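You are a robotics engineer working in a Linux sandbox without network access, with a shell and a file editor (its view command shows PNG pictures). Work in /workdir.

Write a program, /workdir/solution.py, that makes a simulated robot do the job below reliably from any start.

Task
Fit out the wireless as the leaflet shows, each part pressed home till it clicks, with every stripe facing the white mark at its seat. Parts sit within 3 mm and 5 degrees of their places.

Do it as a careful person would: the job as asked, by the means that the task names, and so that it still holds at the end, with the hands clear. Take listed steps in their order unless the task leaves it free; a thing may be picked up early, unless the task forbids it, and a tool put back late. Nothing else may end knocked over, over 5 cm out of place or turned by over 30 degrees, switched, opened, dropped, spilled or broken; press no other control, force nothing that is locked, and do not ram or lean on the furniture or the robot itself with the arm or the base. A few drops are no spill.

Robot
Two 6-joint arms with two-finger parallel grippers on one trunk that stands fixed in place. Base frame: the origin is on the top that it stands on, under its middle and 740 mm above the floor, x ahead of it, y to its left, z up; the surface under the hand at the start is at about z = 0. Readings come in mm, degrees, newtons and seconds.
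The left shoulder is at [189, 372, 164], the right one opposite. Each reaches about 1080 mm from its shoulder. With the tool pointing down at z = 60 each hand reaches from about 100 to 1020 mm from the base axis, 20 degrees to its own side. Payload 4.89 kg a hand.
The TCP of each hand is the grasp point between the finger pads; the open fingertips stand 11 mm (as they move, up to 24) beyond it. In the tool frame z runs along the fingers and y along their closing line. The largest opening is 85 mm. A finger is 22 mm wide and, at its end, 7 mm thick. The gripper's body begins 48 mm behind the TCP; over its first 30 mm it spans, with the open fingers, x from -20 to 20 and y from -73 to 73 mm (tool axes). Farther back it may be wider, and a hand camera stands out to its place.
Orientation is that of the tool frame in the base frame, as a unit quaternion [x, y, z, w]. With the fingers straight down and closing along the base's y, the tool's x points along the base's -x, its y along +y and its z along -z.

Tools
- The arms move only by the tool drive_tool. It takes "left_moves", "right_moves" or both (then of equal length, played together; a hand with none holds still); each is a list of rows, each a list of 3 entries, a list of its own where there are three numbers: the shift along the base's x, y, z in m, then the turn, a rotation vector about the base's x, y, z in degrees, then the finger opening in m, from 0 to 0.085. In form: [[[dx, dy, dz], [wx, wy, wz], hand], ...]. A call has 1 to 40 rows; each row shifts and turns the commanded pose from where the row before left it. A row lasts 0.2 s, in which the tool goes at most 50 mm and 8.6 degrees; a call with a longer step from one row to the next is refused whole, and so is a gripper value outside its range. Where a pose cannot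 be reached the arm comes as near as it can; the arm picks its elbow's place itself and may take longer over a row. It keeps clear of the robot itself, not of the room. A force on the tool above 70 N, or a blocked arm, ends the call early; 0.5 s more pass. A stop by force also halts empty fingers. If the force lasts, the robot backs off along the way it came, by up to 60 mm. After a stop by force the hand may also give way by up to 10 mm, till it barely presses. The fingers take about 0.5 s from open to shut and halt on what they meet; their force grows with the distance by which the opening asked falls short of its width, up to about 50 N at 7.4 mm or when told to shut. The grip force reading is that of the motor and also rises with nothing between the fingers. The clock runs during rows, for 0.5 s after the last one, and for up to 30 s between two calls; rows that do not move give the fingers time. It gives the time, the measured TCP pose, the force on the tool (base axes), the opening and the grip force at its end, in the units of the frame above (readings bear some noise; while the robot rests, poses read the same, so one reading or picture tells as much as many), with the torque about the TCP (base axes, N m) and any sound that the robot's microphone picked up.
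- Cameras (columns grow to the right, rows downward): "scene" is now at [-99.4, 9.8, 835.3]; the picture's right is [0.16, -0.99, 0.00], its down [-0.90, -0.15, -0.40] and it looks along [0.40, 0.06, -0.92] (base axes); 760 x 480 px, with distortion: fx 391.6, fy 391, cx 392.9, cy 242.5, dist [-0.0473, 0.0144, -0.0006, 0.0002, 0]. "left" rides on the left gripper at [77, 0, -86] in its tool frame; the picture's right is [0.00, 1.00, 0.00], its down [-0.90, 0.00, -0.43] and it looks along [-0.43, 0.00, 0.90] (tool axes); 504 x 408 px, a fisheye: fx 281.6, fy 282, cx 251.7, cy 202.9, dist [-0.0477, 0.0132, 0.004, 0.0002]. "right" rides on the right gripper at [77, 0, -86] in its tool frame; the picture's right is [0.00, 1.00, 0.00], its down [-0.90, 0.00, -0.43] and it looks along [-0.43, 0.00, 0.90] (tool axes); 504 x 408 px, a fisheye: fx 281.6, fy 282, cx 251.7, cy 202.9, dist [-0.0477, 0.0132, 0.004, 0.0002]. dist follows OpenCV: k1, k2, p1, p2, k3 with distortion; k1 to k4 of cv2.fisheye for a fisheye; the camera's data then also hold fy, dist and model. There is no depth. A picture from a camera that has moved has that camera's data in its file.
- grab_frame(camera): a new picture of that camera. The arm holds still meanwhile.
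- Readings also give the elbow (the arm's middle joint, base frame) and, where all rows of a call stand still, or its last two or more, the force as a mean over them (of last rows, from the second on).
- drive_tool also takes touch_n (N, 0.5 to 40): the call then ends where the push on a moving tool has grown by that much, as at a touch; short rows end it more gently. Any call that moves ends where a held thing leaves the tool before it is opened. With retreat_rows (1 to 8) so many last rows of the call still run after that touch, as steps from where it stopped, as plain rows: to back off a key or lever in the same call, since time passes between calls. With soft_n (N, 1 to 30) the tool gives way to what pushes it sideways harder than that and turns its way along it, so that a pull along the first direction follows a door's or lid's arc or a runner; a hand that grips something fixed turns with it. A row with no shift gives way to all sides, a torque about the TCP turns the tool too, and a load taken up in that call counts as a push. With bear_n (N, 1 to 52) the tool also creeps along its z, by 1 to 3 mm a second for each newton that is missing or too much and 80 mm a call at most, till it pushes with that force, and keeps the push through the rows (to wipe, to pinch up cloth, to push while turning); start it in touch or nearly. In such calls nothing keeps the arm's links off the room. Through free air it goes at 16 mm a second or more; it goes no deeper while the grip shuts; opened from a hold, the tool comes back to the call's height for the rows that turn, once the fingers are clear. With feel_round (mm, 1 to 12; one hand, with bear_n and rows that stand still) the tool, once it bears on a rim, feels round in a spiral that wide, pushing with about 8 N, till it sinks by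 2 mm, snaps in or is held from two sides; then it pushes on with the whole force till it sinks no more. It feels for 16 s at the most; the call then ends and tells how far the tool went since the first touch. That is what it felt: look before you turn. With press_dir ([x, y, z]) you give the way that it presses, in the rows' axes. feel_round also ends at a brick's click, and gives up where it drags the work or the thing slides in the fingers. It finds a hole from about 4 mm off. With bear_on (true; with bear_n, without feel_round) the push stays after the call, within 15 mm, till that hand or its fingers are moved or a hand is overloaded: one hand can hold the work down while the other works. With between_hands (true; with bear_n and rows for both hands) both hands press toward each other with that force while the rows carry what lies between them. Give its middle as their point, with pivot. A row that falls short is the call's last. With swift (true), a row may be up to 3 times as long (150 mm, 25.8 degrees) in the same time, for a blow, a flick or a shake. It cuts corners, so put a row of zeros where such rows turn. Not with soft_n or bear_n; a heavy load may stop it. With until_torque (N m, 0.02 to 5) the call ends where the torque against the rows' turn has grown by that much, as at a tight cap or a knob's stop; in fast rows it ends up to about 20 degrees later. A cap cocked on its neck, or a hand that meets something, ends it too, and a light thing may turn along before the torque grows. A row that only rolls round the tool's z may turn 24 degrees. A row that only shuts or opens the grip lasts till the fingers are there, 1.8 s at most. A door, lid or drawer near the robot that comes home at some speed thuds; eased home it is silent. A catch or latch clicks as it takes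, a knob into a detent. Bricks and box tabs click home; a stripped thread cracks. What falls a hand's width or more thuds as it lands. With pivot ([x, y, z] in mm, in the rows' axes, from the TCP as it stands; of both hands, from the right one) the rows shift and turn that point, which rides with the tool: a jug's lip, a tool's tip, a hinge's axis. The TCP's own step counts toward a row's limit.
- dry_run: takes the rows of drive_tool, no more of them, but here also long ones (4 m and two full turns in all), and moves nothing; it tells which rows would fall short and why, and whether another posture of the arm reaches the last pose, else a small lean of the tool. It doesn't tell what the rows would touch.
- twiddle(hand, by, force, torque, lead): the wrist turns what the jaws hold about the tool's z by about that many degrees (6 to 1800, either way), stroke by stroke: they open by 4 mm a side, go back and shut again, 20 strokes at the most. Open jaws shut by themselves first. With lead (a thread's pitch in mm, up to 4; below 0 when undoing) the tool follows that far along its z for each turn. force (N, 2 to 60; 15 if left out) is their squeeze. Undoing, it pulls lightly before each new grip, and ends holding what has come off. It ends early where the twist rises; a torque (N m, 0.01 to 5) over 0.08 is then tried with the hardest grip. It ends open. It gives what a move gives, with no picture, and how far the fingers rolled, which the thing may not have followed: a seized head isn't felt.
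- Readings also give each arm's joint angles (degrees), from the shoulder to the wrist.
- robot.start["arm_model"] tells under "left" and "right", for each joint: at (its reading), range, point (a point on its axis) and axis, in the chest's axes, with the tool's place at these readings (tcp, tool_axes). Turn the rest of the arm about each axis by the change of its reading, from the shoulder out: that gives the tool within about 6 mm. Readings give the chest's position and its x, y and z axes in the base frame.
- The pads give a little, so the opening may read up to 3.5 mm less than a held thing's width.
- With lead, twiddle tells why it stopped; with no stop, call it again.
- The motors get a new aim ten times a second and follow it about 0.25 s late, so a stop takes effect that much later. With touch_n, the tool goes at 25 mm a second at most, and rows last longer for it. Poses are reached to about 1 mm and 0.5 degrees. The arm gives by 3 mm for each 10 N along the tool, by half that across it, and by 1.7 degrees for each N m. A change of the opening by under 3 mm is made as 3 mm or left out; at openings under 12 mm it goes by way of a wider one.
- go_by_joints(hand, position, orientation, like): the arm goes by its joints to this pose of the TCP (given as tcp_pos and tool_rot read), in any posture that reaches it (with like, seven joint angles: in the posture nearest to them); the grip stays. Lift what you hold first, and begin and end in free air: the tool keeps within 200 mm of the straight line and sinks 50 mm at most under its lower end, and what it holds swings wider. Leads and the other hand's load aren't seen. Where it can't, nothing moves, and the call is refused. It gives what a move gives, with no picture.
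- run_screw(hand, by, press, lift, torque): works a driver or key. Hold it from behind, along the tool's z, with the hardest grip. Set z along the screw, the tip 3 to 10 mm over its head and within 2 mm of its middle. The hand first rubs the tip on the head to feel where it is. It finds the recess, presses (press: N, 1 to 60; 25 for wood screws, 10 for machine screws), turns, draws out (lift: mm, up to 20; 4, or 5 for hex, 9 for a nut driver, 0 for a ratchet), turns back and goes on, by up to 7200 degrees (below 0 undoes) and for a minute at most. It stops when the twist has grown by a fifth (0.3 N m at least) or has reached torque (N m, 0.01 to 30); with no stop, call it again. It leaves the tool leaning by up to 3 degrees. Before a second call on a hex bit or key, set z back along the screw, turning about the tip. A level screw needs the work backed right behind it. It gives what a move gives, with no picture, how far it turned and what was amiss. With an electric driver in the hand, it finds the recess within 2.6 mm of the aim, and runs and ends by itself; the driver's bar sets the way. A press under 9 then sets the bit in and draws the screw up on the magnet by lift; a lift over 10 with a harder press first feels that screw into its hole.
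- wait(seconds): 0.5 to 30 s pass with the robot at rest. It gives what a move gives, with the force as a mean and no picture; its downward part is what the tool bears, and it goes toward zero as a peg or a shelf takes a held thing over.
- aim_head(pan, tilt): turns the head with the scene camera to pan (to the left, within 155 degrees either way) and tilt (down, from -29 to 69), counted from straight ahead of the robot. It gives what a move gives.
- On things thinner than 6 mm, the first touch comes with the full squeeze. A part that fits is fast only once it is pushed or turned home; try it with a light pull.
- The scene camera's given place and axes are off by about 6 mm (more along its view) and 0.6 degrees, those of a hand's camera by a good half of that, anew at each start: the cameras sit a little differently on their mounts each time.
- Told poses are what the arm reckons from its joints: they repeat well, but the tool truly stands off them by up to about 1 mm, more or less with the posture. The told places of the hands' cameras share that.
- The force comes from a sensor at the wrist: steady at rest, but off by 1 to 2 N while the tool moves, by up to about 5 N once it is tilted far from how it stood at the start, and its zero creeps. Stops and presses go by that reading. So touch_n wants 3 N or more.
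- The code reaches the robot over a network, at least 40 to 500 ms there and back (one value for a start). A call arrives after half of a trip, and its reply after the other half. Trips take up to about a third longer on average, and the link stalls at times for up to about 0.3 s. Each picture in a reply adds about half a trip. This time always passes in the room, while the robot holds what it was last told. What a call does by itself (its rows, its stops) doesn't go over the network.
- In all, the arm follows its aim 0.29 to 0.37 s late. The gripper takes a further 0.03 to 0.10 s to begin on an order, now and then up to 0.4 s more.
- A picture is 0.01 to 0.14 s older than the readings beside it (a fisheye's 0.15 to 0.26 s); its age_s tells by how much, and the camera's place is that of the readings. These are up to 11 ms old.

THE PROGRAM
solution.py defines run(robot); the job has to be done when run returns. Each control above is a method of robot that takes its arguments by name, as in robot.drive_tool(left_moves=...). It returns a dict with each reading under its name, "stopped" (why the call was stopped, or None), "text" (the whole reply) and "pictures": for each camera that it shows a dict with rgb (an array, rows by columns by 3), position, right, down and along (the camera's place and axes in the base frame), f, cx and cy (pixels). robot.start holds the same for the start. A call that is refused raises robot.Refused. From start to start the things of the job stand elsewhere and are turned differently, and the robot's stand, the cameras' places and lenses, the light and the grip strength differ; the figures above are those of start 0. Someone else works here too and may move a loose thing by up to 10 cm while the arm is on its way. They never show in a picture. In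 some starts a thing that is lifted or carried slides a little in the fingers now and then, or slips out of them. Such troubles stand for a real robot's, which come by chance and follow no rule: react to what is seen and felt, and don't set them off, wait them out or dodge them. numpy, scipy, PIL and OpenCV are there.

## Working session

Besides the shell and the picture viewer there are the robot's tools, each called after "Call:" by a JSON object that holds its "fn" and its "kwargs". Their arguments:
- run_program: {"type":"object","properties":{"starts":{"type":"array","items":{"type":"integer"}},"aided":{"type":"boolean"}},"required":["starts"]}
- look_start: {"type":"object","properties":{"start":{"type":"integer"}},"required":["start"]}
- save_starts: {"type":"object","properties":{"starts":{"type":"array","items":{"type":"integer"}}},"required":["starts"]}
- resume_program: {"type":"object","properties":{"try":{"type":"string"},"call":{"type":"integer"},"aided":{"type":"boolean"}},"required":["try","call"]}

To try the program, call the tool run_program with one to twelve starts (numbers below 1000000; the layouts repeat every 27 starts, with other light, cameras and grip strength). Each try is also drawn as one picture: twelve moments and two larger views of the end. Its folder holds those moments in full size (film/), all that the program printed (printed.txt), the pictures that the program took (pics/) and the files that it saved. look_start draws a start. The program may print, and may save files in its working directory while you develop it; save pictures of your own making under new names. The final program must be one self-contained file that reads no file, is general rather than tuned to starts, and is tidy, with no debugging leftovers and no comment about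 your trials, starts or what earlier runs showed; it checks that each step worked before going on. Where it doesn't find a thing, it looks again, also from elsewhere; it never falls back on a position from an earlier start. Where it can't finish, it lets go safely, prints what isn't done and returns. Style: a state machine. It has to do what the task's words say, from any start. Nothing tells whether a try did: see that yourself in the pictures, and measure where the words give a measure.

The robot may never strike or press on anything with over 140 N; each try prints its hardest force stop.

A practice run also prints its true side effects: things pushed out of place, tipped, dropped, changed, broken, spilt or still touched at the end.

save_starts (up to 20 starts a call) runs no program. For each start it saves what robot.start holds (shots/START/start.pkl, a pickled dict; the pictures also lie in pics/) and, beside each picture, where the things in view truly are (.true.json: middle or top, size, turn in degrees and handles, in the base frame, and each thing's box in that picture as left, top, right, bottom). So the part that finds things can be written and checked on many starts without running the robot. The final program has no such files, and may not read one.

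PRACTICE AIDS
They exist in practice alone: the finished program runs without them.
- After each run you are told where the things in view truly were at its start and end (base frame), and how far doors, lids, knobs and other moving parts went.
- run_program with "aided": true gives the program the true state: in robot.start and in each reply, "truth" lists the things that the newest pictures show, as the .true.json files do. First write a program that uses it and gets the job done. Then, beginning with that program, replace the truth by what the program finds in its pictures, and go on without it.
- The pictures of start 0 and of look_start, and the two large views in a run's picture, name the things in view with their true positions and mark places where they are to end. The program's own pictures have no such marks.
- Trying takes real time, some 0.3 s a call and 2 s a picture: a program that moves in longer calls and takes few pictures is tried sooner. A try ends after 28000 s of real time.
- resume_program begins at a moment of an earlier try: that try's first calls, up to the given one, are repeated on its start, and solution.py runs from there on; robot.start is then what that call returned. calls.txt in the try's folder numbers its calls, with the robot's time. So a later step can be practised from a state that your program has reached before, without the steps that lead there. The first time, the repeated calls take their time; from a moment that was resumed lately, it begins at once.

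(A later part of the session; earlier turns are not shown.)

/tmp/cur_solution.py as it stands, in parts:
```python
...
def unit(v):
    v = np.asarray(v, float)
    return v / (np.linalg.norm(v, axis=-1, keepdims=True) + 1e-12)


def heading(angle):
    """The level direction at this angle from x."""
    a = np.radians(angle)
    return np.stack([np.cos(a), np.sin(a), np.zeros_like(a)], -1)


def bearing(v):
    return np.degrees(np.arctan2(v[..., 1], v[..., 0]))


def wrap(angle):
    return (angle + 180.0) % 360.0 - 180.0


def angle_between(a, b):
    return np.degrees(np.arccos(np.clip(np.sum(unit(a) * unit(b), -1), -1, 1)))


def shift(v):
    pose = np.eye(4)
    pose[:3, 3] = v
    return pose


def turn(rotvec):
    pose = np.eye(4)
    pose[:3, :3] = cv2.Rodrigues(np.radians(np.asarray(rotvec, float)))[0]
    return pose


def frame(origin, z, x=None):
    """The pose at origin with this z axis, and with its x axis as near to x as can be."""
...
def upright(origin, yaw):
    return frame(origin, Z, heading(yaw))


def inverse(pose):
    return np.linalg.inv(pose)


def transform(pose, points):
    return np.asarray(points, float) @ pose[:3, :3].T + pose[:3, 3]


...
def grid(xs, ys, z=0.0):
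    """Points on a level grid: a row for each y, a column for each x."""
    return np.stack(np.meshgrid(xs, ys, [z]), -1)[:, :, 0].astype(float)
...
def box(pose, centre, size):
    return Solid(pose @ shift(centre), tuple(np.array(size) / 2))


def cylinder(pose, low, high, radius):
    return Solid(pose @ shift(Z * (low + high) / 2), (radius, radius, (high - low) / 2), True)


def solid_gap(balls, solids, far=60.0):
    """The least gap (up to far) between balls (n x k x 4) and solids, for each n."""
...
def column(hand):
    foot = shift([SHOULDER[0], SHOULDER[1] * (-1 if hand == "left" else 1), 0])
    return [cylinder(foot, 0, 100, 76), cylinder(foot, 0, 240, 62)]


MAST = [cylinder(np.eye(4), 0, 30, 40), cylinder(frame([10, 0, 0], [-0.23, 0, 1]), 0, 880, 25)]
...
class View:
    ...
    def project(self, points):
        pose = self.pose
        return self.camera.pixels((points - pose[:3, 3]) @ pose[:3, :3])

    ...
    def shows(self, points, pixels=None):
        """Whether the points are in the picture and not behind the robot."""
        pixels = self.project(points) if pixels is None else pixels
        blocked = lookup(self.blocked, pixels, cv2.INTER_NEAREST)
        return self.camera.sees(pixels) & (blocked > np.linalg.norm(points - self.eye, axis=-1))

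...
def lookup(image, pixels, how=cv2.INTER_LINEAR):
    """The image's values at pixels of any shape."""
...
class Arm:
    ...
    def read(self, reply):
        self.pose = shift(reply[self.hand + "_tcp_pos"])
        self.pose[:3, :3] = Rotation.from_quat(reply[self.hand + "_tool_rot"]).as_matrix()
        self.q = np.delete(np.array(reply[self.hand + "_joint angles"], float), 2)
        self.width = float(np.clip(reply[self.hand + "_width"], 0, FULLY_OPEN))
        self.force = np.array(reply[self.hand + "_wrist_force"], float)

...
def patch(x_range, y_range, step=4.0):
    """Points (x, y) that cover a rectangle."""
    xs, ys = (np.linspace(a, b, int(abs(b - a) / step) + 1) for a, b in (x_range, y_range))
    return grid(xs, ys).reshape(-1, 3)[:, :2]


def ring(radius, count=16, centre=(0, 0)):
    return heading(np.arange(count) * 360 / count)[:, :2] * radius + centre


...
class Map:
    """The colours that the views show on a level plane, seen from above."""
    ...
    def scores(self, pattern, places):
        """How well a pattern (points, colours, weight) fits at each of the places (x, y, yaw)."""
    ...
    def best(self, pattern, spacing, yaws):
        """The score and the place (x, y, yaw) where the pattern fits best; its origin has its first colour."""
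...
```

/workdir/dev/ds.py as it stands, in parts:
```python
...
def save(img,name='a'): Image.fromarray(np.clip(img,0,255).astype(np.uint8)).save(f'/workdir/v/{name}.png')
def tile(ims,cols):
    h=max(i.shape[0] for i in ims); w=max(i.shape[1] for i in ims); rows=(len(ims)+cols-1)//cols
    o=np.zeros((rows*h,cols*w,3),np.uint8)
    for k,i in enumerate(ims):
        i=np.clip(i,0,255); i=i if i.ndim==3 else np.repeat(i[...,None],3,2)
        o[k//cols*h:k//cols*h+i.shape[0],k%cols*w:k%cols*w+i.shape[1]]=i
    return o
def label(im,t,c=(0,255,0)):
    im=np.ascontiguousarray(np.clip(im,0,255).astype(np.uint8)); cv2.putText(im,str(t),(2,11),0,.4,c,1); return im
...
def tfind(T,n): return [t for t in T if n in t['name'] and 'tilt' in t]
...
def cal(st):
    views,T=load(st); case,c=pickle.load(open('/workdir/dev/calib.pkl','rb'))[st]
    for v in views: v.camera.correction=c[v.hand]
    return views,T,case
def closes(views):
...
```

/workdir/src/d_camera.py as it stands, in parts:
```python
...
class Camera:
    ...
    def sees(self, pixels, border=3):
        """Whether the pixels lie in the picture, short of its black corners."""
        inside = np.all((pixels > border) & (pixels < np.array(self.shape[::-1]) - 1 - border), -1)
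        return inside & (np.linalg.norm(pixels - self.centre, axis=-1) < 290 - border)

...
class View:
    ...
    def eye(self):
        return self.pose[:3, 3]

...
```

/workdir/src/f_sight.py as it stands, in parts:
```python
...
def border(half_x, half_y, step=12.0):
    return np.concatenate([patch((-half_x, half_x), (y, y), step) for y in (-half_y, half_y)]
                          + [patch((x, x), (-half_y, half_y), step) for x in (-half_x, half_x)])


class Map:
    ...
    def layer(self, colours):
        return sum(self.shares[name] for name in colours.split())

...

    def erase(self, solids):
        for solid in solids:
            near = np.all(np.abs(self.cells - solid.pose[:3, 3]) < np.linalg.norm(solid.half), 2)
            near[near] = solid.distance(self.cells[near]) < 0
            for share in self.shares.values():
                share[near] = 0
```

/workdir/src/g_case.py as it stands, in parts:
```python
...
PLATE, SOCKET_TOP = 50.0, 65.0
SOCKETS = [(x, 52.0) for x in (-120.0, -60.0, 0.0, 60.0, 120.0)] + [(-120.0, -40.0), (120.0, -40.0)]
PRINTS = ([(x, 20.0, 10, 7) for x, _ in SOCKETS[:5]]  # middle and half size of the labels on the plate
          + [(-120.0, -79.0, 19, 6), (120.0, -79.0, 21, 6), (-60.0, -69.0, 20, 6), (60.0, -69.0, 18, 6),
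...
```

View /workdir/v/a.png

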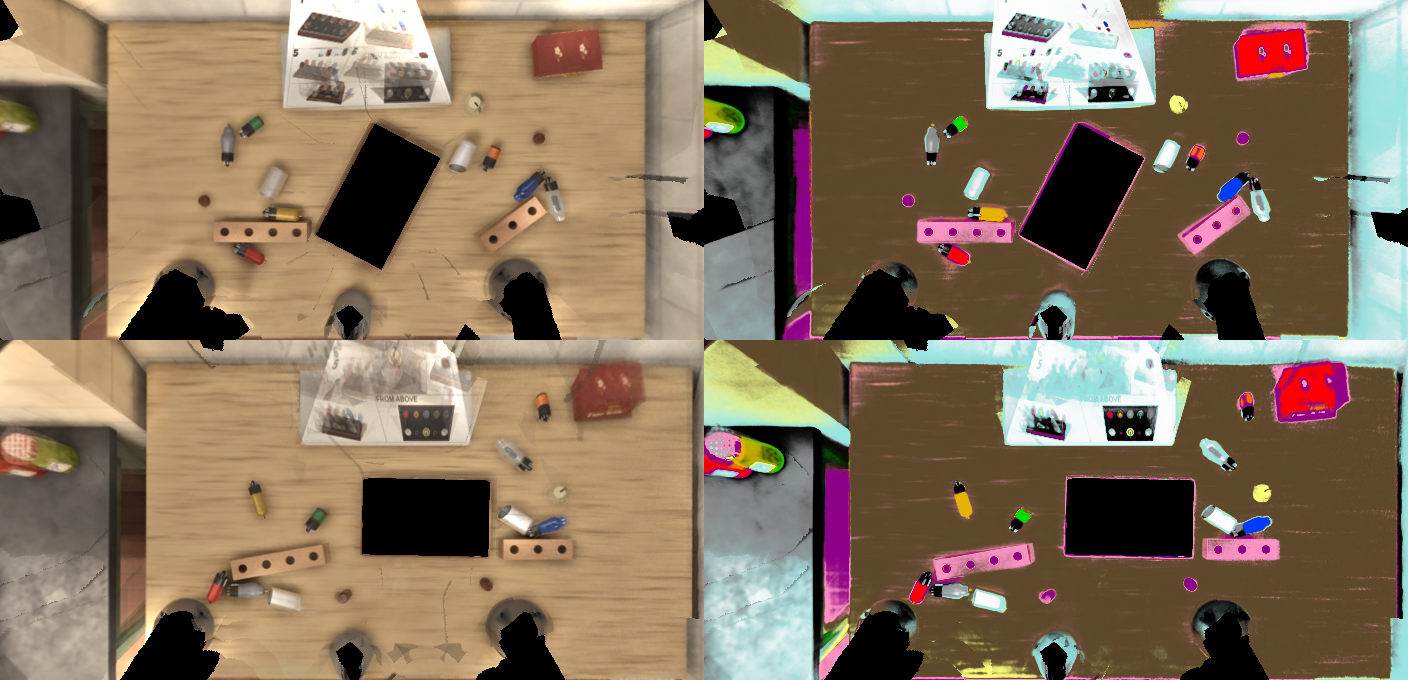

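```bash
cd /workdir && cat > src/h_parts.py <<'E'


# ---------------------------------------------------------------- the parts

BASE = [(0, 2), (1.5, 4), (14, 4), (14, 15.5), (35, 15.5)]  # spigot and black base of a valve or coil
BASE_RADIUS, BASE_LOW, BASE_HIGH = 15.5, 14.0, 35.0


@dataclass(eq=False)
class Kind:
    """A kind of part. Its frame stands at its foot, with z to its top and the stripe toward -y."""
    name: str
    colour: str
    outline: list  # height and radius, from the foot up
    hold: float  # the height at which it is held from above
    lean: float = 90.0  # of its axis above the level, as it rests on the bench
    striped: bool = True

    def __post_init__(self):
        self.heights, self.radii = np.array(self.outline, float).T
        self.length, self.radius = self.heights[-1], self.radii.max()
        self.plugs, self.lies = self.outline[:5] == BASE, self.lean < 45

    def radius_at(self, height):
        return np.interp(height, self.heights + 1e-6 * np.arange(len(self.heights)), self.radii, 0, 0)

    def width_at(self, low, high):
        """Its greatest width between two heights."""
        return 2 * self.radius_at(np.linspace(low, high, 12)).max()

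    def resting(self, x, y, yaw):
        """Its pose on the bench, with its middle over x, y and its top (or its x) toward yaw."""
        if not self.lies:
            return upright([x, y, 0], yaw)
        lean = np.radians(self.lean)
        axis = heading(yaw) * np.cos(lean) + Z * np.sin(lean)
        rise = np.max(self.radii * np.cos(lean) - (self.heights - self.length / 2) * np.sin(lean))
        return frame([x, y, rise], axis, Z) @ shift(-Z * self.length / 2)

    def cover(self, low, high, inset=2.5):
        """Points within its side view between two heights, counted from its middle."""
        points = patch((low + inset, high - inset), (-24, 24), 3)
        return points[np.abs(points[:, 1]) < self.radius_at(points[:, 0]) - inset] - [self.length / 2, 0]

    def flanks(self, low, high):
        heights = np.arange(low, high, 4)
        radii = self.radius_at(heights) + 5
        return np.concatenate([np.stack([heights, side * radii], 1) for side in (-1, 1)]) - [self.length / 2, 0]

    @cached_property
    def pattern(self):
        """How it looks on a map."""
        if not self.lies:
            inside = np.concatenate([ring(share * self.radius, 12) for share in (0.3, 0.55, 0.8)])
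            return [(inside, self.colour, 1.0), (ring(self.radius + 5), self.colour, -0.8)]
        low = BASE_HIGH if self.plugs else 0.0
        top = self.heights[self.radii > 8][-1]
        around = np.concatenate([self.flanks(low + 2, top), patch((top + 5 - self.length / 2,) * 2, (-10, 10))])
        if not self.plugs:
            around = np.concatenate([around, patch((-5 - self.length / 2,) * 2, (-16, 16))])
            return [(self.cover(0, top), self.colour, 1.0), (around, self.colour + " black", -0.6)]
        return [(self.cover(low, top), self.colour, 0.7), (around, self.colour, -0.4),
                (self.cover(BASE_LOW, BASE_HIGH), "black", 0.3), (self.flanks(BASE_LOW, BASE_HIGH), "black", -0.1)]


CAP = [(0, 3.3), (7, 3.3)]


def capped(outline):
    return outline + [(outline[-1][0] + rise, radius) for rise, radius in CAP]


RED = Kind("red valve", "red", capped(BASE + [(35, 15), (77, 15), (81, 13.5), (84, 9)]), 76, -1)
GOLD = Kind("gold valve", "gold", capped(BASE + [(35, 15), (85, 15), (89, 13.5), (92, 9)]), 84, -1)
GREY = Kind("grey valve", "grey", capped(BASE + [(35, 14.5), (70, 18.5), (80, 17.5), (87, 12), (96, 12), (99, 8)]), 92, 3)
BLUE = Kind("blue valve", "blue", BASE + [(35, 14.5), (72, 18.5), (82, 17.5), (89, 12), (99, 12), (102, 8)], 95, 3)
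CLEAR = Kind("clear valve", "glass grey", BASE + [(35, 14.5), (78, 20), (90, 18.5), (98, 12), (109, 12), (112, 8)], 104, 5)
COIL = BASE + [(61, 15.5), (61, 14.5), (66, 14.5)]
GREEN = Kind("green coil", "green", COIL, 60, -3)
ORANGE = Kind("orange coil", "orange", COIL, 60, -3)
CAN = Kind("can", "white grey glass", [(0, 22.5), (73, 22.5), (75, 20)], 65, 0, striped=False)
DIAL = Kind("dial", "cream", [(0, 24), (3, 24), (5, 15), (21, 15)], 30)
KNOB = Kind("knob", "brown", [(0, 13), (18, 13)], 28, striped=False)
E
cat > /tmp/t/n6.py <<'E'
exec(open('/workdir/dev/ds.py').read())
K={'red':RED,'gold':GOLD,'grey':GREY,'blue':BLUE,'clear':CLEAR,'green':GREEN,'orange':ORANGE,'screening':CAN,'tuning':DIAL,'fluted':KNOB}
acc={k:[] for k in K}; rec=[]
for st in range(27):
    views,T,case=cal(st)
    for v,t in closes(views):
        n=t['name'].split()[0]; k=K[n]; c=np.array(t['centre'],float)
        m=Map([v],c[2],(c[0]-80,c[0]+80,c[1]-80,c[1]+80),1.5)
        yaws=np.arange(0,360,1.); sc=m.scores(k.pattern,np.c_[np.tile(c[:2],(360,1)),yaws]); yaw=yaws[np.convolve(np.r_[sc[-4:],sc,sc[:4]],np.ones(9),'valid').argmax()]
        if not k.lies: yaw=t['yaw']
        if angle_between(v.eye-c,Z)<10:
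            g=grid(np.arange(-62,62,.25),np.arange(-28,28,.25)); p=transform(upright(c,yaw),g)
            acc[n].append(lookup(v.rgb,v.project(p)))
        rec.append((st,n,yaw,sc.max()))
ims=[]
for n in K:
    im=np.median(acc[n],0)[::-1]*1.2; im=label(im,f'{n} {len(acc[n])}')
    k=K[n]
    if k.lies:
        for s,r in k.outline: cv2.circle(im,(int((s-k.length/2+62)*4),int((28-r)*4)),1,(0,255,255),-1)
    ims.append(im); print(n,np.round(np.percentile([r[3] for r in rec if r[1]==n],[0,10,50]),2))
save(tile(ims,3))
E
python3 /tmp/t/n6.py
```

```text
red [0.76 0.81 0.89]
gold [0.75 0.79 0.84]
grey [0.29 0.37 0.52]
blue [0.67 0.76 0.86]
clear [0.27 0.51 0.68]
green [0.73 0.76 0.86]
orange [0.72 0.77 0.83]
screening [0.67 0.84 0.91]
tuning [0.64 0.79 0.83]
fluted [0.73 0.86 0.95]
```

View /workdir/v/a.png

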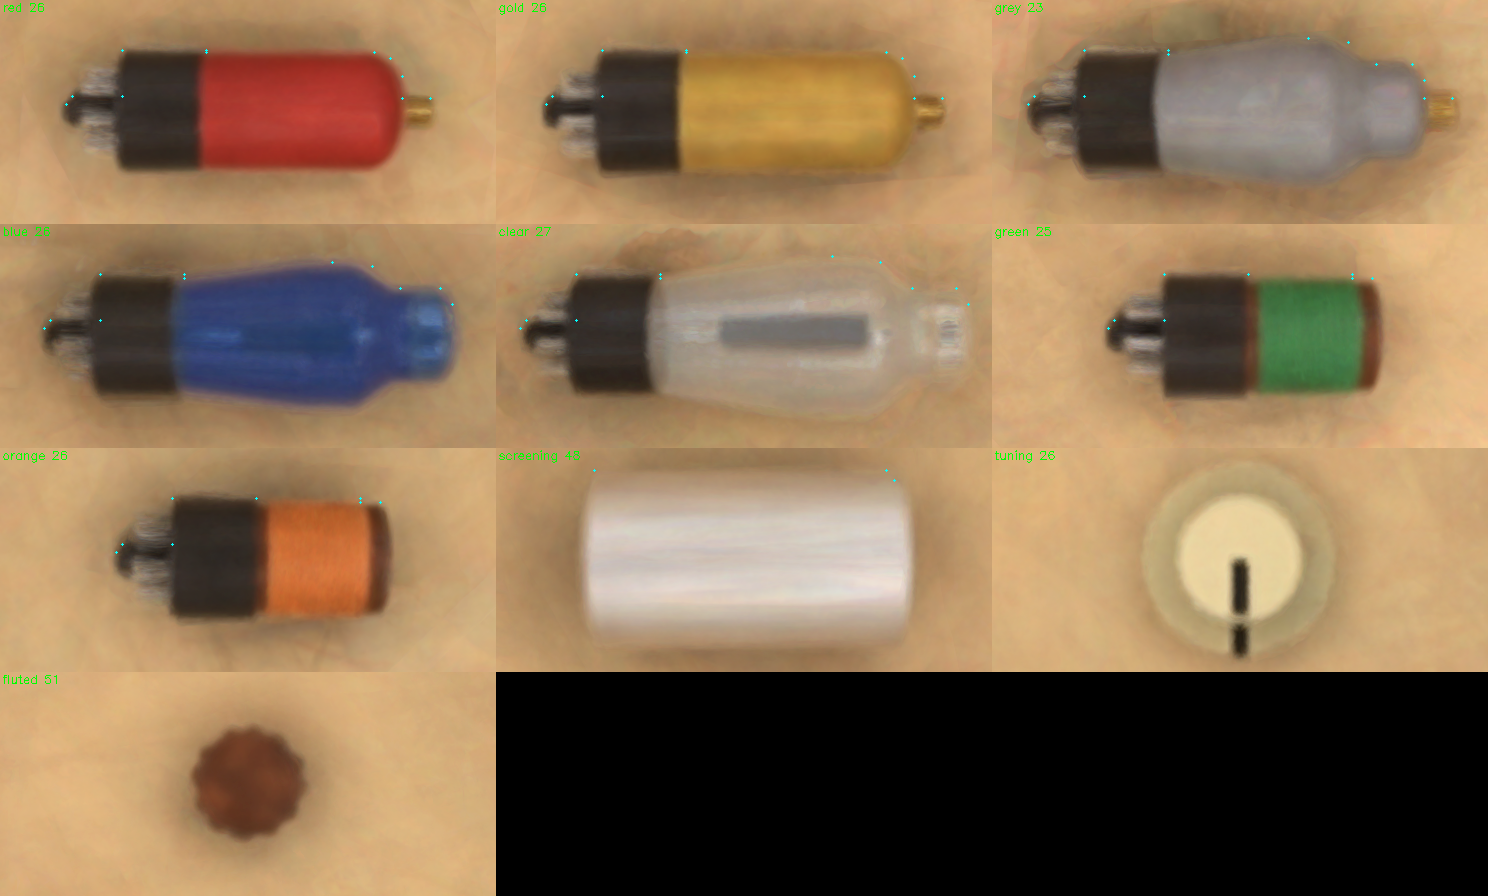

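```bash
cd /workdir && cat > src/h_parts.py <<'E'


# ---------------------------------------------------------------- the parts

BASE_RADIUS, BASE_LOW, BASE_HIGH = 15.0, 14.0, 34.0
BASE = [(0, 4), (3, 4), (3, 10.5), (BASE_LOW, 10.5), (BASE_LOW, BASE_RADIUS), (BASE_HIGH, BASE_RADIUS)]
BASE_RIMS = [(BASE_LOW, BASE_RADIUS, -1), (BASE_HIGH, BASE_RADIUS, 0)]


@dataclass(eq=False)
class Kind:
    """A kind of part. Its frame stands at its foot, with z to its top and the stripe toward -y."""
    name: str
    colour: str
    outline: list  # height and radius, from the foot up
    rims: list  # height, radius and the way that the face beside it looks (0 for a change of colour)
    hold: float  # height of the TCP when it is held from above
    lean: float = 90.0  # of its axis above the level, as it rests on the bench
    striped: bool = True

    def __post_init__(self):
        self.heights, self.radii = np.array(self.outline, float).T
        self.length, self.radius = self.heights[-1], self.radii.max()
        self.plugs, self.lies = self.outline[:len(BASE)] == BASE, self.lean < 45
        self.crown = self.heights[self.radii > 4.5][-1]  # where its body ends, below any cap

    def radius_at(self, height):
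        return np.interp(height, self.heights + 1e-6 * np.arange(len(self.heights)), self.radii, 0, 0)

    def width_at(self, low, high):
        """Its greatest width between two heights."""
        return 2 * self.radius_at(np.linspace(low, high, 16)).max()

    def resting(self, x, y, yaw):
        """Its pose on the bench, with its middle over x, y and its top (or its x) toward yaw."""
        if not self.lies:
            return upright([x, y, 0], yaw)
        lean = np.radians(self.lean)
        axis = heading(yaw) * np.cos(lean) + Z * np.sin(lean)
        rise = np.max(self.radii * np.cos(lean) - (self.heights - self.length / 2) * np.sin(lean))
        return frame([x, y, rise], axis, Z) @ shift(-Z * self.length / 2)

    def middle(self, pose):
        return transform(pose, Z * self.length / 2)

    @cached_property
    def slabs(self):
        """Cylinders (low, high, radius) that hold it."""
        cuts = [0.0]
        for height in np.arange(1.0, self.length):
            if np.ptp(self.radius_at(np.arange(cuts[-1] + 0.5, height + 1))) > 3 and height - cuts[-1] > 3:
                cuts.append(height)
        cuts.append(self.length)
        return [(low, high, self.width_at(low + 0.5, high - 0.5) / 2) for low, high in zip(cuts, cuts[1:])]

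    def solids(self, pose):
        return [cylinder(pose, *slab) for slab in self.slabs]

    def balls(self, pose):
        """Balls that fill it."""
        heights = np.linspace(min(12, self.length / 2), max(self.length - 12, self.length / 2), 6)
        radii = [self.width_at(height - 8, height + 8) / 2 + 1 for height in heights]
        return np.column_stack([transform(pose, heights[:, None] * Z), radii])

    def cover(self, low, high, inset=2.5):
        """Points within its side view between two heights, counted from its middle."""
        points = patch((low + inset, high - inset), (-24, 24), 3)
        return points[np.abs(points[:, 1]) < self.radius_at(points[:, 0]) - inset] - [self.length / 2, 0]

    def flanks(self, low, high, beyond=5.0):
        heights = np.arange(low, high, 4)
        radii = self.radius_at(heights) + beyond
        return np.concatenate([np.stack([heights, side * radii], 1) for side in (-1, 1)]) - [self.length / 2, 0]

    @cached_property
    def pattern(self):
        """How it looks on a map."""
        if not self.lies:
            inside = np.concatenate([ring(share * self.radius, 12) for share in (0.3, 0.55, 0.8)])
            return [(inside, self.colour, 1.0), (ring(self.radius + 5), self.colour, -0.8)]
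        low, half = BASE_HIGH if self.plugs else 0.0, self.length / 2
        around = np.concatenate([self.flanks(low + 2, self.crown), patch((self.crown + 5 - half,) * 2, (-10, 10))])
        if not self.plugs:
            around = np.concatenate([around, patch((-5 - half,) * 2, (-16, 16))])
            return [(self.cover(0, self.crown), self.colour, 1.0), (around, self.colour + " black", -0.6)]
        return [(self.cover(low, self.crown), self.colour, 0.6), (around, self.colour, -0.4),
                (self.cover(BASE_LOW, BASE_HIGH), "black", 0.4), (self.flanks(BASE_LOW, BASE_HIGH), "black", -0.15)]

    def edges(self, eye):
        """Points on the edges that an eye (in its frame) sees, and the way along the edge at each."""
        away, side = np.hypot(eye[0], eye[1]), bearing(eye)
        heights = np.arange(BASE_LOW + 2 if self.plugs else 2, self.crown - 1, 2.5)
        radii = self.radius_at(heights)
        slopes = self.radius_at(heights + 0.5) - self.radius_at(heights - 0.5)
        cosines = (radii + slopes * (eye[2] - heights)) / away
        keep = (np.abs(cosines) < 0.9) & (np.abs(slopes) < 1.2)
        points, ways = [], []
        for sign in (-1, 1) if self.lies else ():
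            out = heading(side + sign * np.degrees(np.arccos(cosines[keep])))
            points.append(out * radii[keep, None] + Z * heights[keep, None])
            ways.append(out * slopes[keep, None] + Z)
        for height, radius, facing in self.rims:
            out = heading(side + np.arange(0, 360, 10))
            near = (out @ eye - radius) / away
            seen = (near > 0) != (facing * (eye[2] - height) > 0)
            out = out[seen & ((np.abs(near) > 0.35) | (not self.lies))]
            points.append(out * radius + Z * height)
            ways.append(np.cross(Z, out))
        return np.concatenate(points), np.concatenate(ways)


def valve(name, colour, bulb, cap, hold, lean):
    top = bulb[-1][0]
    return Kind(name, colour, BASE + bulb + [(top, 3.3), (top + 7, 3.3)] * cap, BASE_RIMS, hold, lean)


def coil(name, colour):
    return Kind(name, colour, BASE + [(34, 14.2), (62, 14.2), (66, 13.5)], BASE_RIMS + [(66, 13.5, 1)], 67, -3)


PALE = "grey white glass"
RED = valve("red valve", "red", [(34, 14.7), (74, 14.7), (79, 13.2), (82, 10.3), (84, 5)], True, 80, -1)
GOLD = valve("gold valve", "gold", [(34, 14.7), (82, 14.7), (87, 13.2), (90, 10.3), (92, 5)], True, 88, -1)
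GREY = valve("grey valve", PALE, [(34, 14.6), (66, 18.2), (73, 18.3), (78, 16.8), (84, 12.3), (87, 11.7),
                                  (96, 11.5), (98, 9), (99, 5)], True, 95, 3)
BLUE = valve("blue valve", "blue", [(34, 14.3), (66, 17.7), (76, 18.1), (80, 17), (86, 12), (89, 11.3),
                                    (99, 11.2), (102, 7)], False, 95, 3)
CLEAR = valve("clear valve", PALE, [(34, 14.3), (72, 19.3), (85, 19.6), (89, 18), (95, 13), (98, 12),
                                    (109, 11.8), (112, 7)], False, 104, 5)
GREEN, ORANGE = coil("green coil", "green"), coil("orange coil", "orange")
CAN = Kind("can", PALE, [(0, 22.5), (73, 22.5), (75, 21)], [(0, 22.5, -1), (74.5, 22, 1)], 75, 0, False)
DIAL = Kind("dial", "cream", [(0, 24), (3, 24), (3, 14.6), (21, 14.6)], [(0, 24, -1), (3, 24, 1), (21, 14.6, 1)], 30)
KNOB = Kind("knob", "brown", [(0, 13), (18, 13)], [(0, 13, -1), (18, 13, 1)], 28, striped=False)

RESTING_SLACK = {True: (1.2, 6, 6, 8, 2), False: (5, 5, 0.2, 0.2, 0.2)}  # for lying and for standing parts


def fit_outline(kind, sightings, guess, slack, reach=3.0):
    """Fits the part's edges to views, each given with the pose of the frame that the part is fixed in.

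    The slack is how far the guess may be off along its axes and about its x and y. Returns the pose in that
    frame and the share of the edge points that found an edge.
    """
    pivot = shift(Z * kind.length / 2)
    pose, moved, share = guess, np.zeros(5), 0.0
    offsets = np.linspace(-3, 3, 25)
    for blur in reach * np.geomspace(1, 0.01, 16):
        rows, targets, weights, hits = [], [], [], []
        for view, holder in sightings:
            place = holder @ pose
            points, ways = kind.edges(transform(inverse(place), view.eye))
            world = transform(place, points)
            pixels = view.project(world)
            distance = np.linalg.norm(world - view.eye, axis=1)
            clear = view.camera.sees(pixels, 6) & (lookup(view.blocked, pixels, cv2.INTER_NEAREST) > distance + 20)
            if clear.sum() < 8:
                continue
            points, ways, world, pixels = points[clear], ways[clear], world[clear], pixels[clear]
            normals = unit(view.project(transform(place, points + 0.1 * ways)) - pixels)[:, ::-1] * [1, -1]
            pulls = np.stack([np.sum((view.project(world + axis) - pixels) * normals, 1) for axis in place[:3, :3].T], 1)
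            twists = np.cross(points - pivot[:3, 3], pulls)[:, :2] * np.pi / 180
            spread = max(1.1, blur * view.camera.focal[0] / distance.mean())
            along = pixels[:, None] + normals[:, None] * (offsets * spread)[:, None]
            step = lookup(view.colours, along + 0.75 * normals[:, None]) - lookup(view.colours, along - 0.75 * normals[:, None])
            strength = np.sum(step ** 2, 2)
            votes = (strength / (1 + strength / 2500)) ** 1.5 * np.exp(-offsets ** 2 / 2) + 1e-3
            rows.append(np.concatenate([pulls, twists], 1))
            targets.append(votes @ offsets * spread / votes.sum(1) * 1.4)
            middle = strength[:, 9:16].max(1)
            weights.append(middle / (middle + 120) / spread ** 2)
            hits.append((middle > 60) & (middle > 0.7 * strength[:, 4:21].max(1)))
        if not rows:
            return guess, 0.0
        rows, targets, weights = np.concatenate(rows), np.concatenate(targets), np.concatenate(weights)
        prior = 4 / np.square(slack)
        change = np.linalg.solve(rows.T * weights @ rows + np.diag(prior), rows.T * weights @ targets - prior * moved)
        moved += change
        pose = pose @ pivot @ shift(change[:3]) @ turn([*change[3:], 0]) @ inverse(pivot)
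        share = np.concatenate(hits).mean()
    return pose, share
E
python3 - <<'E'
p='/workdir/src/d_camera.py'; s=open(p).read()
s=s.replace('''    @cached_property
    def tones(self):''','''    @cached_property
    def colours(self):
        """Brightness, redness and blueness of each pixel, smoothed for finding edges."""
        return cv2.GaussianBlur(self.rgb @ np.float32([[0.25, 1, 0], [0.25, -1, -1], [0.25, 0, 1]]), (0, 0), 0.7)

    @cached_property
    def tones(self):''')
open(p,'w').write(s)
E
cat > /tmp/t/n7.py <<'E'
exec(open('/workdir/dev/ds.py').read())
K={'red':RED,'gold':GOLD,'grey':GREY,'blue':BLUE,'clear':CLEAR,'green':GREEN,'orange':ORANGE,'screening':CAN,'tuning':DIAL,'fluted':KNOB}
for k in K.values(): print(k.name,[(a,b,round(c,1)) for a,b,c in np.array(k.slabs).tolist()])
rec={k:[] for k in K}; bad=[]; poses={}
t0=time.time()
for st in range(27):
    views,T,case=cal(st)
    for v,t in closes(views):
        n=t['name'].split()[0]; k=K[n]; c=np.array(t['centre'],float)
        m=Map([v],k.radius if k.lies else k.length*.7,(c[0]-80,c[0]+80,c[1]-80,c[1]+80),2)
        sc,p=m.best(k.pattern,6,np.arange(0,360,10) if k.lies else np.array([0,15.]))
        g=k.resting(*p); P,share=fit_outline(k,[(v,np.eye(4))],g,RESTING_SLACK[k.lies])
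        R=upright([0,0,0],p[2] if k.lies else 0)[:3,:3]
        e0=(k.middle(g)-c)@R; e=(k.middle(P)-c)@R
        rec[n].append([*e0[:2],*e,share,sc,np.degrees(np.arcsin(P[2,2]))-(90-t['tilt']),wrap(bearing(P[:3,2])-p[2])*k.lies]); poses.setdefault(st,[]).append((n,P,c))
        if np.linalg.norm(e[:2])>2.6 or share<.45:
            g_=grid(np.arange(-65,65,.67),np.arange(-65,65,.67))+c; im=label(lookup(v.rgb,v.project(g_))[::-1],f'{st} {n} {share:.2f} {e[0]:.1f} {e[1]:.1f}')
            pts=transform(P,k.edges(transform(inverse(P),v.eye))[0]); pts=v.eye+(pts-v.eye)*((c[2]-v.eye[2])/(pts[:,2]-v.eye[2]))[:,None]
            for q in pts-c: cv2.circle(im,(int((q[0]+65)/.67),int((65-q[1])/.67)),0,(0,255,255),-1)
            bad.append(im)
print(time.time()-t0)
np.set_printoptions(suppress=True,linewidth=200)
for n,r in rec.items(): r=np.array(r); print(n,'med',np.round(np.median(r,0),2),'mad',np.round(1.5*np.median(np.abs(r-np.median(r,0)),0),2))
pickle.dump(poses,open('/workdir/dev/poses.pkl','wb'))
print(len(bad)); save(tile(bad[:40],8))
E
python3 /tmp/t/n7.py
```

```text
red valve [(0.0, 4.0, 10.5), (4.0, 14.0, 10.5), (14.0, 80.0, 15.0), (80.0, 84.0, 11.8), (84.0, 91.0, 3.3)]
gold valve [(0.0, 4.0, 10.5), (4.0, 14.0, 10.5), (14.0, 88.0, 15.0), (88.0, 92.0, 11.8), (92.0, 99.0, 3.3)]
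grey valve [(0.0, 4.0, 10.5), (4.0, 14.0, 10.5), (14.0, 61.0, 17.6), (61.0, 80.0, 18.3), (80.0, 86.0, 14.9), (86.0, 98.0, 11.8), (98.0, 102.0, 7.0), (102.0, 106.0, 3.3)]
blue valve [(0.0, 4.0, 10.5), (4.0, 14.0, 10.5), (14.0, 63.0, 17.3), (63.0, 82.0, 18.1), (82.0, 86.0, 14.9), (86.0, 101.0, 11.9), (101.0, 102.0, 7.7)]
clear valve [(0.0, 4.0, 10.5), (4.0, 14.0, 10.5), (14.0, 57.0, 17.3), (57.0, 91.0, 19.6), (91.0, 95.0, 15.9), (95.0, 110.0, 12.8), (110.0, 112.0, 9.4)]
green coil [(0.0, 4.0, 10.5), (4.0, 14.0, 10.5), (14.0, 66.0, 15.0)]
orange coil [(0.0, 4.0, 10.5), (4.0, 14.0, 10.5), (14.0, 66.0, 15.0)]
can [(0.0, 75.0, 22.5)]
dial [(0.0, 4.0, 24.0), (4.0, 21.0, 14.6)]
knob [(0.0, 18.0, 13.0)]
21.831429958343506
red med [-1.39  0.31  0.06  0.23 -0.1   0.98  0.91  0.06  0.03] mad [0.76 0.67 0.61 0.41 0.12 0.02 0.08 0.08 1.35]
gold med [-1.35  0.21 -0.1  -0.03  0.16  0.97  0.85  0.27  0.21] mad [0.64 1.28 0.44 0.44 0.14 0.02 0.1  0.1  2.08]
grey med [-1.83  0.08 -0.17  0.26 -0.66  0.93  0.88  0.13  0.41] mad [0.89 0.71 0.6  0.68 0.2  0.08 0.06 0.15 1.43]
blue med [-1.6   0.04 -0.18 -0.09 -0.57  0.96  0.89 -0.15 -0.24] mad [0.69 1.26 0.78 0.97 0.18 0.02 0.09 0.15 1.37]
clear med [-1.37  0.5   0.53  0.26 -0.3   0.58  0.85  0.17  0.05] mad [1.02 1.11 0.78 0.95 0.18 0.13 0.08 0.13 1.15]
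green med [-0.78  0.03  0.02 -0.02  0.28  0.82  0.85 -0.83 -1.14] mad [0.61 0.72 0.32 0.55 0.18 0.02 0.04 0.38 3.09]
orange med [ 0.47  0.29  0.45  0.3   0.44  0.81  0.84 -0.87  1.63] mad [1.02 1.09 0.61 0.91 0.13 0.04 0.05 0.24 3.84]
screening med [-0.22  0.36  0.07  0.03 -0.31  0.65  0.93 -0.   -0.35] mad [1.64 1.75 1.35 0.86 0.33 0.14 0.04 0.2  1.2 ]
tuning med [-0.38  0.88 -0.03 -0.09 -0.49  0.69  0.86 -0.    0.  ] mad [2.25 1.71 0.7  1.05 0.   0.08 0.04 0.   0.  ]
fluted med [ 0.82 -0.5  -0.03  0.07  0.    0.97  0.96 -0.    0.  ] mad [1.17 1.17 0.57 0.81 0.   0.04 0.02 0.   0.  ]
16
```

View /workdir/v/a.png

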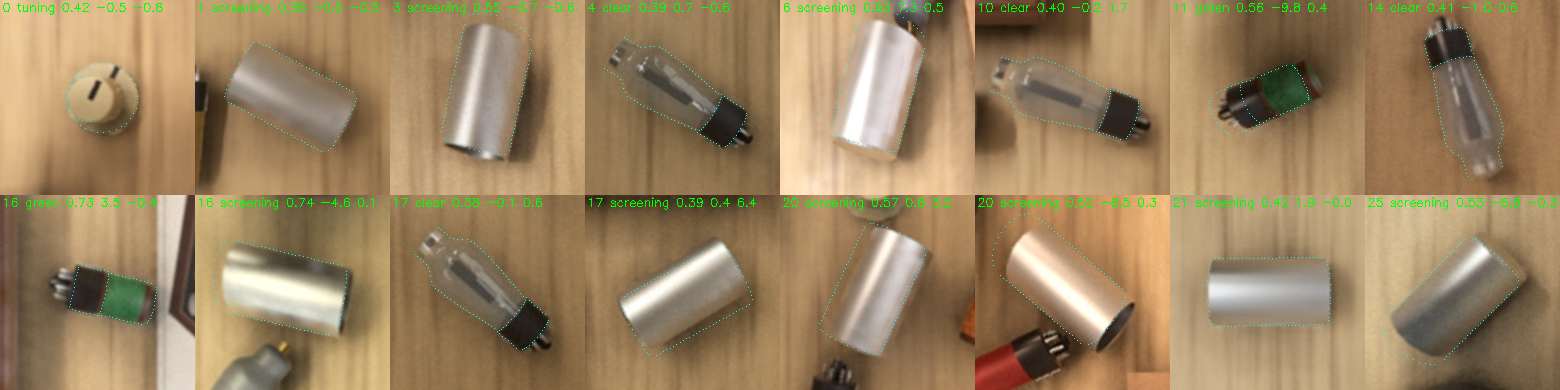

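```bash
cd /workdir && python3 - <<'E'
p='/workdir/src/h_parts.py'; s=open(p).read()
s=s.replace('''[(0, 22.5, -1), (74.5, 22, 1)], 75, 0, False)''','''[(0, 22.5, -1), (0, 22.5, 0), (74.5, 22, 1), (74.5, 22, 0)],
           75, 0, False)''')
s+='''

def fit_resting(kind, views, guess):
    """The pose of a part on the bench, from a guess that may be some way off along its axis."""
    sightings = [(view, np.eye(4)) for view in views]
    fits = [fit_outline(kind, sightings, guess @ shift(Z * along), RESTING_SLACK[kind.lies])
            for along in ((0, -6, 6) if kind.lies else (0,))]
    return max(fits, key=lambda fit: fit[1])


def surface_tones(views, points, normal, steepest):
    """The mean tones at some points of a surface, from the views that face it; None if none does."""
    tones, weights = [], []
    for view in views:
        sight = view.eye - points.mean(0)
        if angle_between(sight, normal) < steepest and view.shows(points).all():
            tones.append(np.median(lookup(view.tones, view.project(points)), 0))
            weights.append(unit(sight) @ normal / np.linalg.norm(sight) ** 4)
    return np.average(tones, 0, weights) if tones else None


def mouth_darkness(views, pose):
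    """How much darker than the wood a can's foot end looks, or None if no view shows it."""
    disc = np.column_stack([np.concatenate([ring(8, 8), ring(14, 12)]), np.zeros(20)])
    tones = surface_tones(views, transform(pose, disc), -pose[:3, 2], 76)
    return None if tones is None else -tones[0]


def glassiness(views, pose):
    """How much a pale valve looks like the clear one: the wood shows through it, round a dark anode."""
    heights = np.arange(56, 78, 2.0)[:, None] * Z
    view = min(views, key=lambda view: np.linalg.norm(view.eye - pose[:3, 3]) + 1e4 * (not view.shows(transform(pose, heights)).all()))
    side = unit(np.cross(view.eye - pose[:3, 3], pose[:3, 2]))
    core, flanks = (np.median(lookup(view.tones, view.project(np.concatenate(
        [transform(pose, heights) + side * offset for offset in offsets]))), 0) for offsets in ((-2, 0, 2), (-13, -10, 10, 13)))
    return core, flanks
'''
open(p,'w').write(s)
E
cat > src/i_bench.py <<'E'


# ---------------------------------------------------------------- the bench

WOODEN = "wood rack cream"
WHOLE_BENCH = (-60, 790, -900, 900)
WORLD = np.eye(4)


def rack_pattern(length):
    holes = np.arange(-length / 2 + 27.5, length / 2, 60)
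    top = patch((4 - length / 2, length / 2 - 4), (-21, 21), 7)
    return [(top[np.hypot(np.abs(top[:, :1] - holes).min(1), top[:, 1]) > 13], "rack", 0.7),
            (border(length / 2 - 3, 22), "rack", 0.2), (border(length / 2 + 7, 32), "rack", -0.5),
            (np.concatenate([ring(4, 4, (x, 0)) for x in holes]), "brown black", 0.3)]


def leaflet_solids(pose):
    board = pose @ shift([0, -96, 0]) @ turn(X * -27)
    return [box(board, [0, 48, 150], [424, 100, 300]), box(pose, [0, 0, 0], [424, 196, 12])]


@dataclass(eq=False)
class Fixture:
    """A thing on the bench that is to be left alone."""
    pattern: list
    height: float  # at which it is mapped
    yaws: np.ndarray
    solids: callable


LEAFLET = Fixture([(patch((-200, 200), (-90, -50), 13), PALE + " black", 0.5),
                   (patch((-205, 205), (-93, -93), 10), PALE, 0.5), (patch((-205, 205), (-108, -102), 6), PALE, -0.5),
                   (np.concatenate([patch((x, x), (-92, -72)) for x in (-204, 204)]), PALE, 0.3),
                   (np.concatenate([patch((x, x), (-92, -72)) for x in (-222, 222)]), WOODEN, 0.3)],
                  2.0, np.arange(-130, -49, 4.0), leaflet_solids)
COFFER = Fixture([(patch((-62, 62), (-37, 37), 12), "red brown", 1.0), (border(80, 55), "red", -0.6)],
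                 55.0, np.arange(0, 180, 10.0), lambda pose: [box(pose, [0, 0, 35], [160, 110, 70])])
RACKS = [Fixture(rack_pattern(length), 22.0, np.arange(0, 180, 5.0),
                 lambda pose, length=length: [box(pose, [0, 0, 11], [length, 50, 22])]) for length in (235, 175)]


def case_solids(pose):
    return ([box(pose, [0, 0, PLATE / 2], [318, 188, PLATE])]
            + [cylinder(pose @ shift([x, y, 0]), PLATE, SOCKET_TOP, 19) for x, y in SOCKETS]
            + [cylinder(pose @ shift([x, y, 0]), PLATE, 66, 5) for x, y in SHAFTS])


@dataclass(eq=False)
class Part:
    kind: Kind
    pose: np.ndarray = None  # where it was last seen to rest; None while it is held or lost
    seat: np.ndarray = None  # its pose in the case's frame, once it is seated


class Bench:
    """What is known of the bench and the things on it."""

    def __init__(self):
        self.right, self.left, self.back = -540.0, 540.0, 680.0
        self.unexplored = [box(WORLD, [670, 0, 135], [400, 3000, 270]), box(WORLD, [0, 0, 0], [3000, 3000, 140])]
        self.case, self.fixtures, self.parts = None, {}, []

    def tall_things(self):
        """The boxes that may hide a part."""
        case = [] if self.case is None else case_solids(self.case)[:1]
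        return case + [thing.solids(pose)[0] for thing, pose in self.fixtures.items() if thing not in RACKS]

    def things(self, but=()):
        solids = [] if self.case is None else case_solids(self.case)
        for thing, pose in self.fixtures.items():
            solids += thing.solids(pose)
        for part in self.parts:
            pose = part.pose if part.seat is None else self.case @ part.seat
            if pose is not None and part not in but:
                solids += part.kind.solids(pose)
        return solids

    def walls(self):
        size = [4000, 4000, 4000]
        return [box(WORLD, centre, size) for centre in ([0, 0, -2000], [0, self.right - 2000, 0],
                                                        [0, self.left + 2000, 0], [self.back + 2000, 0, 0])]

    def solids(self, but=()):
        return self.walls() + self.unexplored + self.things(but)

    def find_edges(self, chart):
        """Widens the room to the sides as far as the chart shows the wooden top."""
        front = (chart.cells[0, :, 0] > 150) & (chart.cells[0, :, 0] < 520)
        seen = chart.seen[:, front].sum(1)
        wooden = chart.layer("wood rack")[:, front].sum(1) / np.maximum(seen, 1)
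        gain = np.cumsum(np.where(seen > 10, wooden - 0.45, -0.2))
        ys = chart.cells[:, 0, 1]
        self.right = min(self.right, ys[np.argmin(np.where(ys < 0, gain, np.inf))] + 10)
        self.left = max(self.left, ys[np.argmax(np.where(ys > 0, gain, -np.inf))] - 10)

    def find_fixtures(self, views):
        for thing in [LEAFLET, COFFER] + RACKS:
            chart = Map(views, thing.height, WHOLE_BENCH, 4, self.tall_things())
            if thing is LEAFLET:
                self.find_edges(chart)
            else:
                chart.erase(self.things() + self.walls()[1:3])
            score, (x, y, yaw) = chart.best(thing.pattern, 12, thing.yaws)
            print('   ',round(score,2),end='')
            if score > 0.5:
                self.fixtures[thing] = upright([x, y, 0], yaw)

    def chart(self, views, area, step, wanted):
        """A map for finding the wanted parts, without all else that is known."""
        chart = Map(views, 18.0, area, step, self.tall_things())
        chart.erase(self.things(but=wanted), 1.0)
        chart.erase(column("left") + column("right") + MAST + self.walls()[1:], -2.0)
        return chart

    def find_parts(self, chart, wanted, least=0.45):
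        """Sets the poses of the wanted parts that the chart shows, the plainest first. Returns these parts."""
        def search(kind):
            return chart.best(kind.pattern, 7, np.arange(0, 360, 12.0) if kind.lies else np.array([0.0, 15.0]))

        wanted, found = list(wanted), []
        best = {kind: search(kind) for kind in {part.kind for part in wanted}}
        while wanted:
            part = max(wanted, key=lambda part: best[part.kind][0] * (1.0 if part.kind.lies else 0.6))
            score, place = best[part.kind]
            wanted.remove(part)
            if score > least:
                part.pose, part.score = part.kind.resting(*place), score
                found.append(part)
                chart.erase([cylinder(part.pose, 0, part.kind.length, part.kind.radius)], 2.0)
                for kind in {other.kind for other in wanted}:
                    if np.linalg.norm(best[kind][1][:2] - place[:2]) < 70:
                        best[kind] = search(kind)
        return found
E
python3 - <<'E'
p='/workdir/src/f_sight.py'; s=open(p).read()
a=s.index("    def erase(self, solids):")
s=s[:a]+'''    def erase(self, solids, margin=0.0):
        """Blanks the cells in the solids."""
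        gone = solid_gap(np.insert(self.cells, 3, 0, 2).reshape(-1, 1, 4), [], 0) > 0
        for solid in solids:
            extent = np.abs(solid.pose[:3, :3]) @ solid.half + margin
            low, high = (np.maximum((solid.pose[:3, 3] + side * extent)[:2] - self.origin, 0) / self.step for side in (-1, 1))
            window = np.s_[int(low[1]):int(high[1]) + 2, int(low[0]):int(high[0]) + 2]
            inside = solid.distance(self.cells[window]) < margin
            for share in self.shares.values():
                share[window][inside] = 0
'''
s=s.replace('''        gone = solid_gap(np.insert(self.cells, 3, 0, 2).reshape(-1, 1, 4), [], 0) > 0\n''','')
open(p,'w').write(s)
p='/workdir/src/g_case.py'; s=open(p).read()
s=s.replace("PRINTS = (","SHAFTS = [(0.0, -40.0), (-60.0, -45.0), (60.0, -45.0)]\nPRINTS = (")
open(p,'w').write(s)
p='/workdir/src/i_bench.py'; s=open(p).read()
s=s.replace('''(patch((-200, 200), (-90, -50), 13), PALE + " black", 0.5),''','''(patch((-200, 200), (-90, -50), 13), PALE + " black", 0.3),''')
open(p,'w').write(s)
E
cat > /tmp/t/n8.py <<'E'
exec(open('/workdir/dev/ds.py').read())
np.set_printoptions(suppress=True,linewidth=200)
NAMES={RED:'red valve',GOLD:'gold valve',GREY:'grey valve',BLUE:'blue valve',CLEAR:'clear valve',GREEN:'green coil',ORANGE:'orange coil',CAN:'screening',DIAL:'tuning dial',KNOB:'fluted'}
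out={}
for st in eval(sys.argv[1]):
    views,T,case=cal(st); t0=time.time()
    sv=[v for v in views if v.tag in('survey','case')]
    b=Bench(); b.case=case; b.back=735; print(st,end=''); b.find_fixtures(sv)
    msg=f' R{b.right:.0f} L{b.left:.0f} (cof {[t for t in T if "coffer" in t["name"]][0]["centre"][1]:.0f})'
    for th,n in zip([LEAFLET,COFFER]+RACKS,['leaflet','coffer','long valve rack','short valve rack']):
        t=[t for t in T if n in t['name']][0]
        if th not in b.fixtures: msg+=' NO '+n; continue
        e=np.linalg.norm(b.fixtures[th][:2,3]-t['centre'][:2]); a=wrap(2*(bearing(b.fixtures[th][:3,0])-t['yaw']))/2 if n!='coffer' else 0
        if e>(4 if th in RACKS else 10) or abs(a)>2: msg+=f' {n} {e:.0f} {a:.1f}'
    b.parts=[Part(k) for k in (RED,GOLD,GREY,BLUE,CLEAR,GREEN,ORANGE,CAN,CAN,DIAL,KNOB,KNOB)]
    ch=b.chart(sv,WHOLE_BENCH,2.5,b.parts); b.find_parts(ch,b.parts)
    for p in b.parts:
        if p.pose is None: msg+=f' MISSING {p.kind.name}'; continue
        names=[NAMES[p.kind]] if p.kind not in(GREY,CLEAR) else ['grey valve','clear valve']
        e=min(np.linalg.norm(p.kind.middle(p.pose)[:2]-t['centre'][:2]) for n in names for t in tfind(T,n))
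        if e>9 or p.score<.6: msg+=f' [{p.kind.name} e{e:.0f} s{p.score:.2f}]'
    print(msg,f't{time.time()-t0:.1f}')
E
(python3 /tmp/t/n8.py "range(0,14)" > /tmp/t/o1 & python3 /tmp/t/n8.py "range(14,27)" > /tmp/t/o2; wait; cat /tmp/t/o1 /tmp/t/o2)
```

```text
0    1.37    0.99    0.84    1.02 R-546 L814 (cof -325) coffer 1286 0.0 long valve rack 589 0.6 [gold valve e11 s0.69] [can e16 s0.77] [dial e1072 s0.75] [knob e614 s0.76] t10.1
1    1.3    0.97    1.03    0.99 R-742 L610 (cof -525) coffer 813 0.0 t12.4
2    1.31    0.99    0.85    1.01 R-546 L810 (cof -325) coffer 1281 0.0 long valve rack 639 -0.8 [can e10 s0.93] t7.2
3    1.18    0.95    0.93    1.02 R-850 L540 (cof -625) leaflet 5 2.5 [can e20 s0.91] t11.5
4    1.38    0.99    0.79    1.0 R-542 L814 (cof -325) coffer 1174 0.0 long valve rack 588 4.2 [can e10 s0.93] t8.7
5    1.37    0.95    0.99    1.04 R-646 L710 (cof -425) t9.4
6    1.38    0.96    0.91    1.01 R-850 L540 (cof -625) coffer 1148 0.0 [knob e13 s0.75] t10.0
7    1.33    0.94    1.04    1.1 R-846 L540 (cof -625) coffer 1041 0.0 [can e9 s0.93] t10.0
8    1.32    0.98    0.86    1.07 R-642 L710 (cof -425) coffer 1283 0.0 long valve rack 584 0.6 [can e14 s0.88] t8.0
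9    1.34    0.94    0.82    0.98 R-694 L662 (cof -475) t9.6
10    1.38    0.95    0.85    1.06 R-646 L710 (cof -425) long valve rack 610 -3.4 t12.1
11    1.37    0.98    0.87    1.0 R-846 L540 (cof -625) coffer 1117 0.0 t11.1
12    1.38    0.96    0.9    1.09 R-646 L710 (cof -425) long valve rack 587 -0.6 [dial e11 s0.91] t10.8
13    1.38    0.95    0.83    1.02 R-742 L614 (cof -525) long valve rack 587 -0.6 [can e10 s0.88] [knob e234 s0.81] t8.2
14    1.31    0.99    0.79    0.99 R-546 L818 (cof -325) coffer 1226 0.0 long valve rack 587 0.6 [dial e1063 s0.75] t9.7
15    1.38    0.98    0.84    1.04 R-846 L540 (cof -625) coffer 1122 0.0 long valve rack 580 -12.2 [grey valve e482 s0.72] t12.6
16    1.33    0.89    1.04    1.02 R-806 L562 (cof -575) short valve rack 621 6.6 [grey valve e80 s0.80] [can e708 s0.83] t10.8
17    1.02    0.97    0.91    1.05 R-746 L610 (cof -525) leaflet 15 0.0 coffer 983 0.0 [can e11 s0.84] t10.9
18    1.35    0.98    0.86    1.02 R-694 L658 (cof -475) coffer 925 0.0 t8.2
19    0.97    0.92    0.8    0.98 R-746 L610 (cof -525) leaflet 30 -0.1 long valve rack 586 0.0 [can e11 s0.90] [knob e140 s0.83] t8.2
20    1.31    0.94    0.88    1.02 R-846 L540 (cof -625) t9.2
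21    1.38    0.97    0.79    0.98 R-694 L658 (cof -475) coffer 1285 0.0 long valve rack 586 -0.6 [can e14 s0.84] [knob e189 s0.80] t9.8
22    1.39    0.96    0.83    1.01 R-646 L710 (cof -425) coffer 1281 0.0 long valve rack 588 -0.6 [can e10 s0.77] t9.7
23    1.38    0.94    0.84    1.02 R-694 L662 (cof -475) long valve rack 571 -18.0 t9.6
24    1.06    0.98    1.04    1.03 R-742 L610 (cof -525) leaflet 15 0.0 coffer 958 0.0 short valve rack 675 -15.0 [dial e10 s0.84] t8.2
25    1.06    0.95    0.86    1.04 R-598 L762 (cof -375) leaflet 19 0.5 [orange coil e3 s0.57] t11.3
26    1.32    0.94    0.82    1.0 R-846 L540 (cof -625) coffer 862 0.0 long valve rack 571 9.9 t11.2
```

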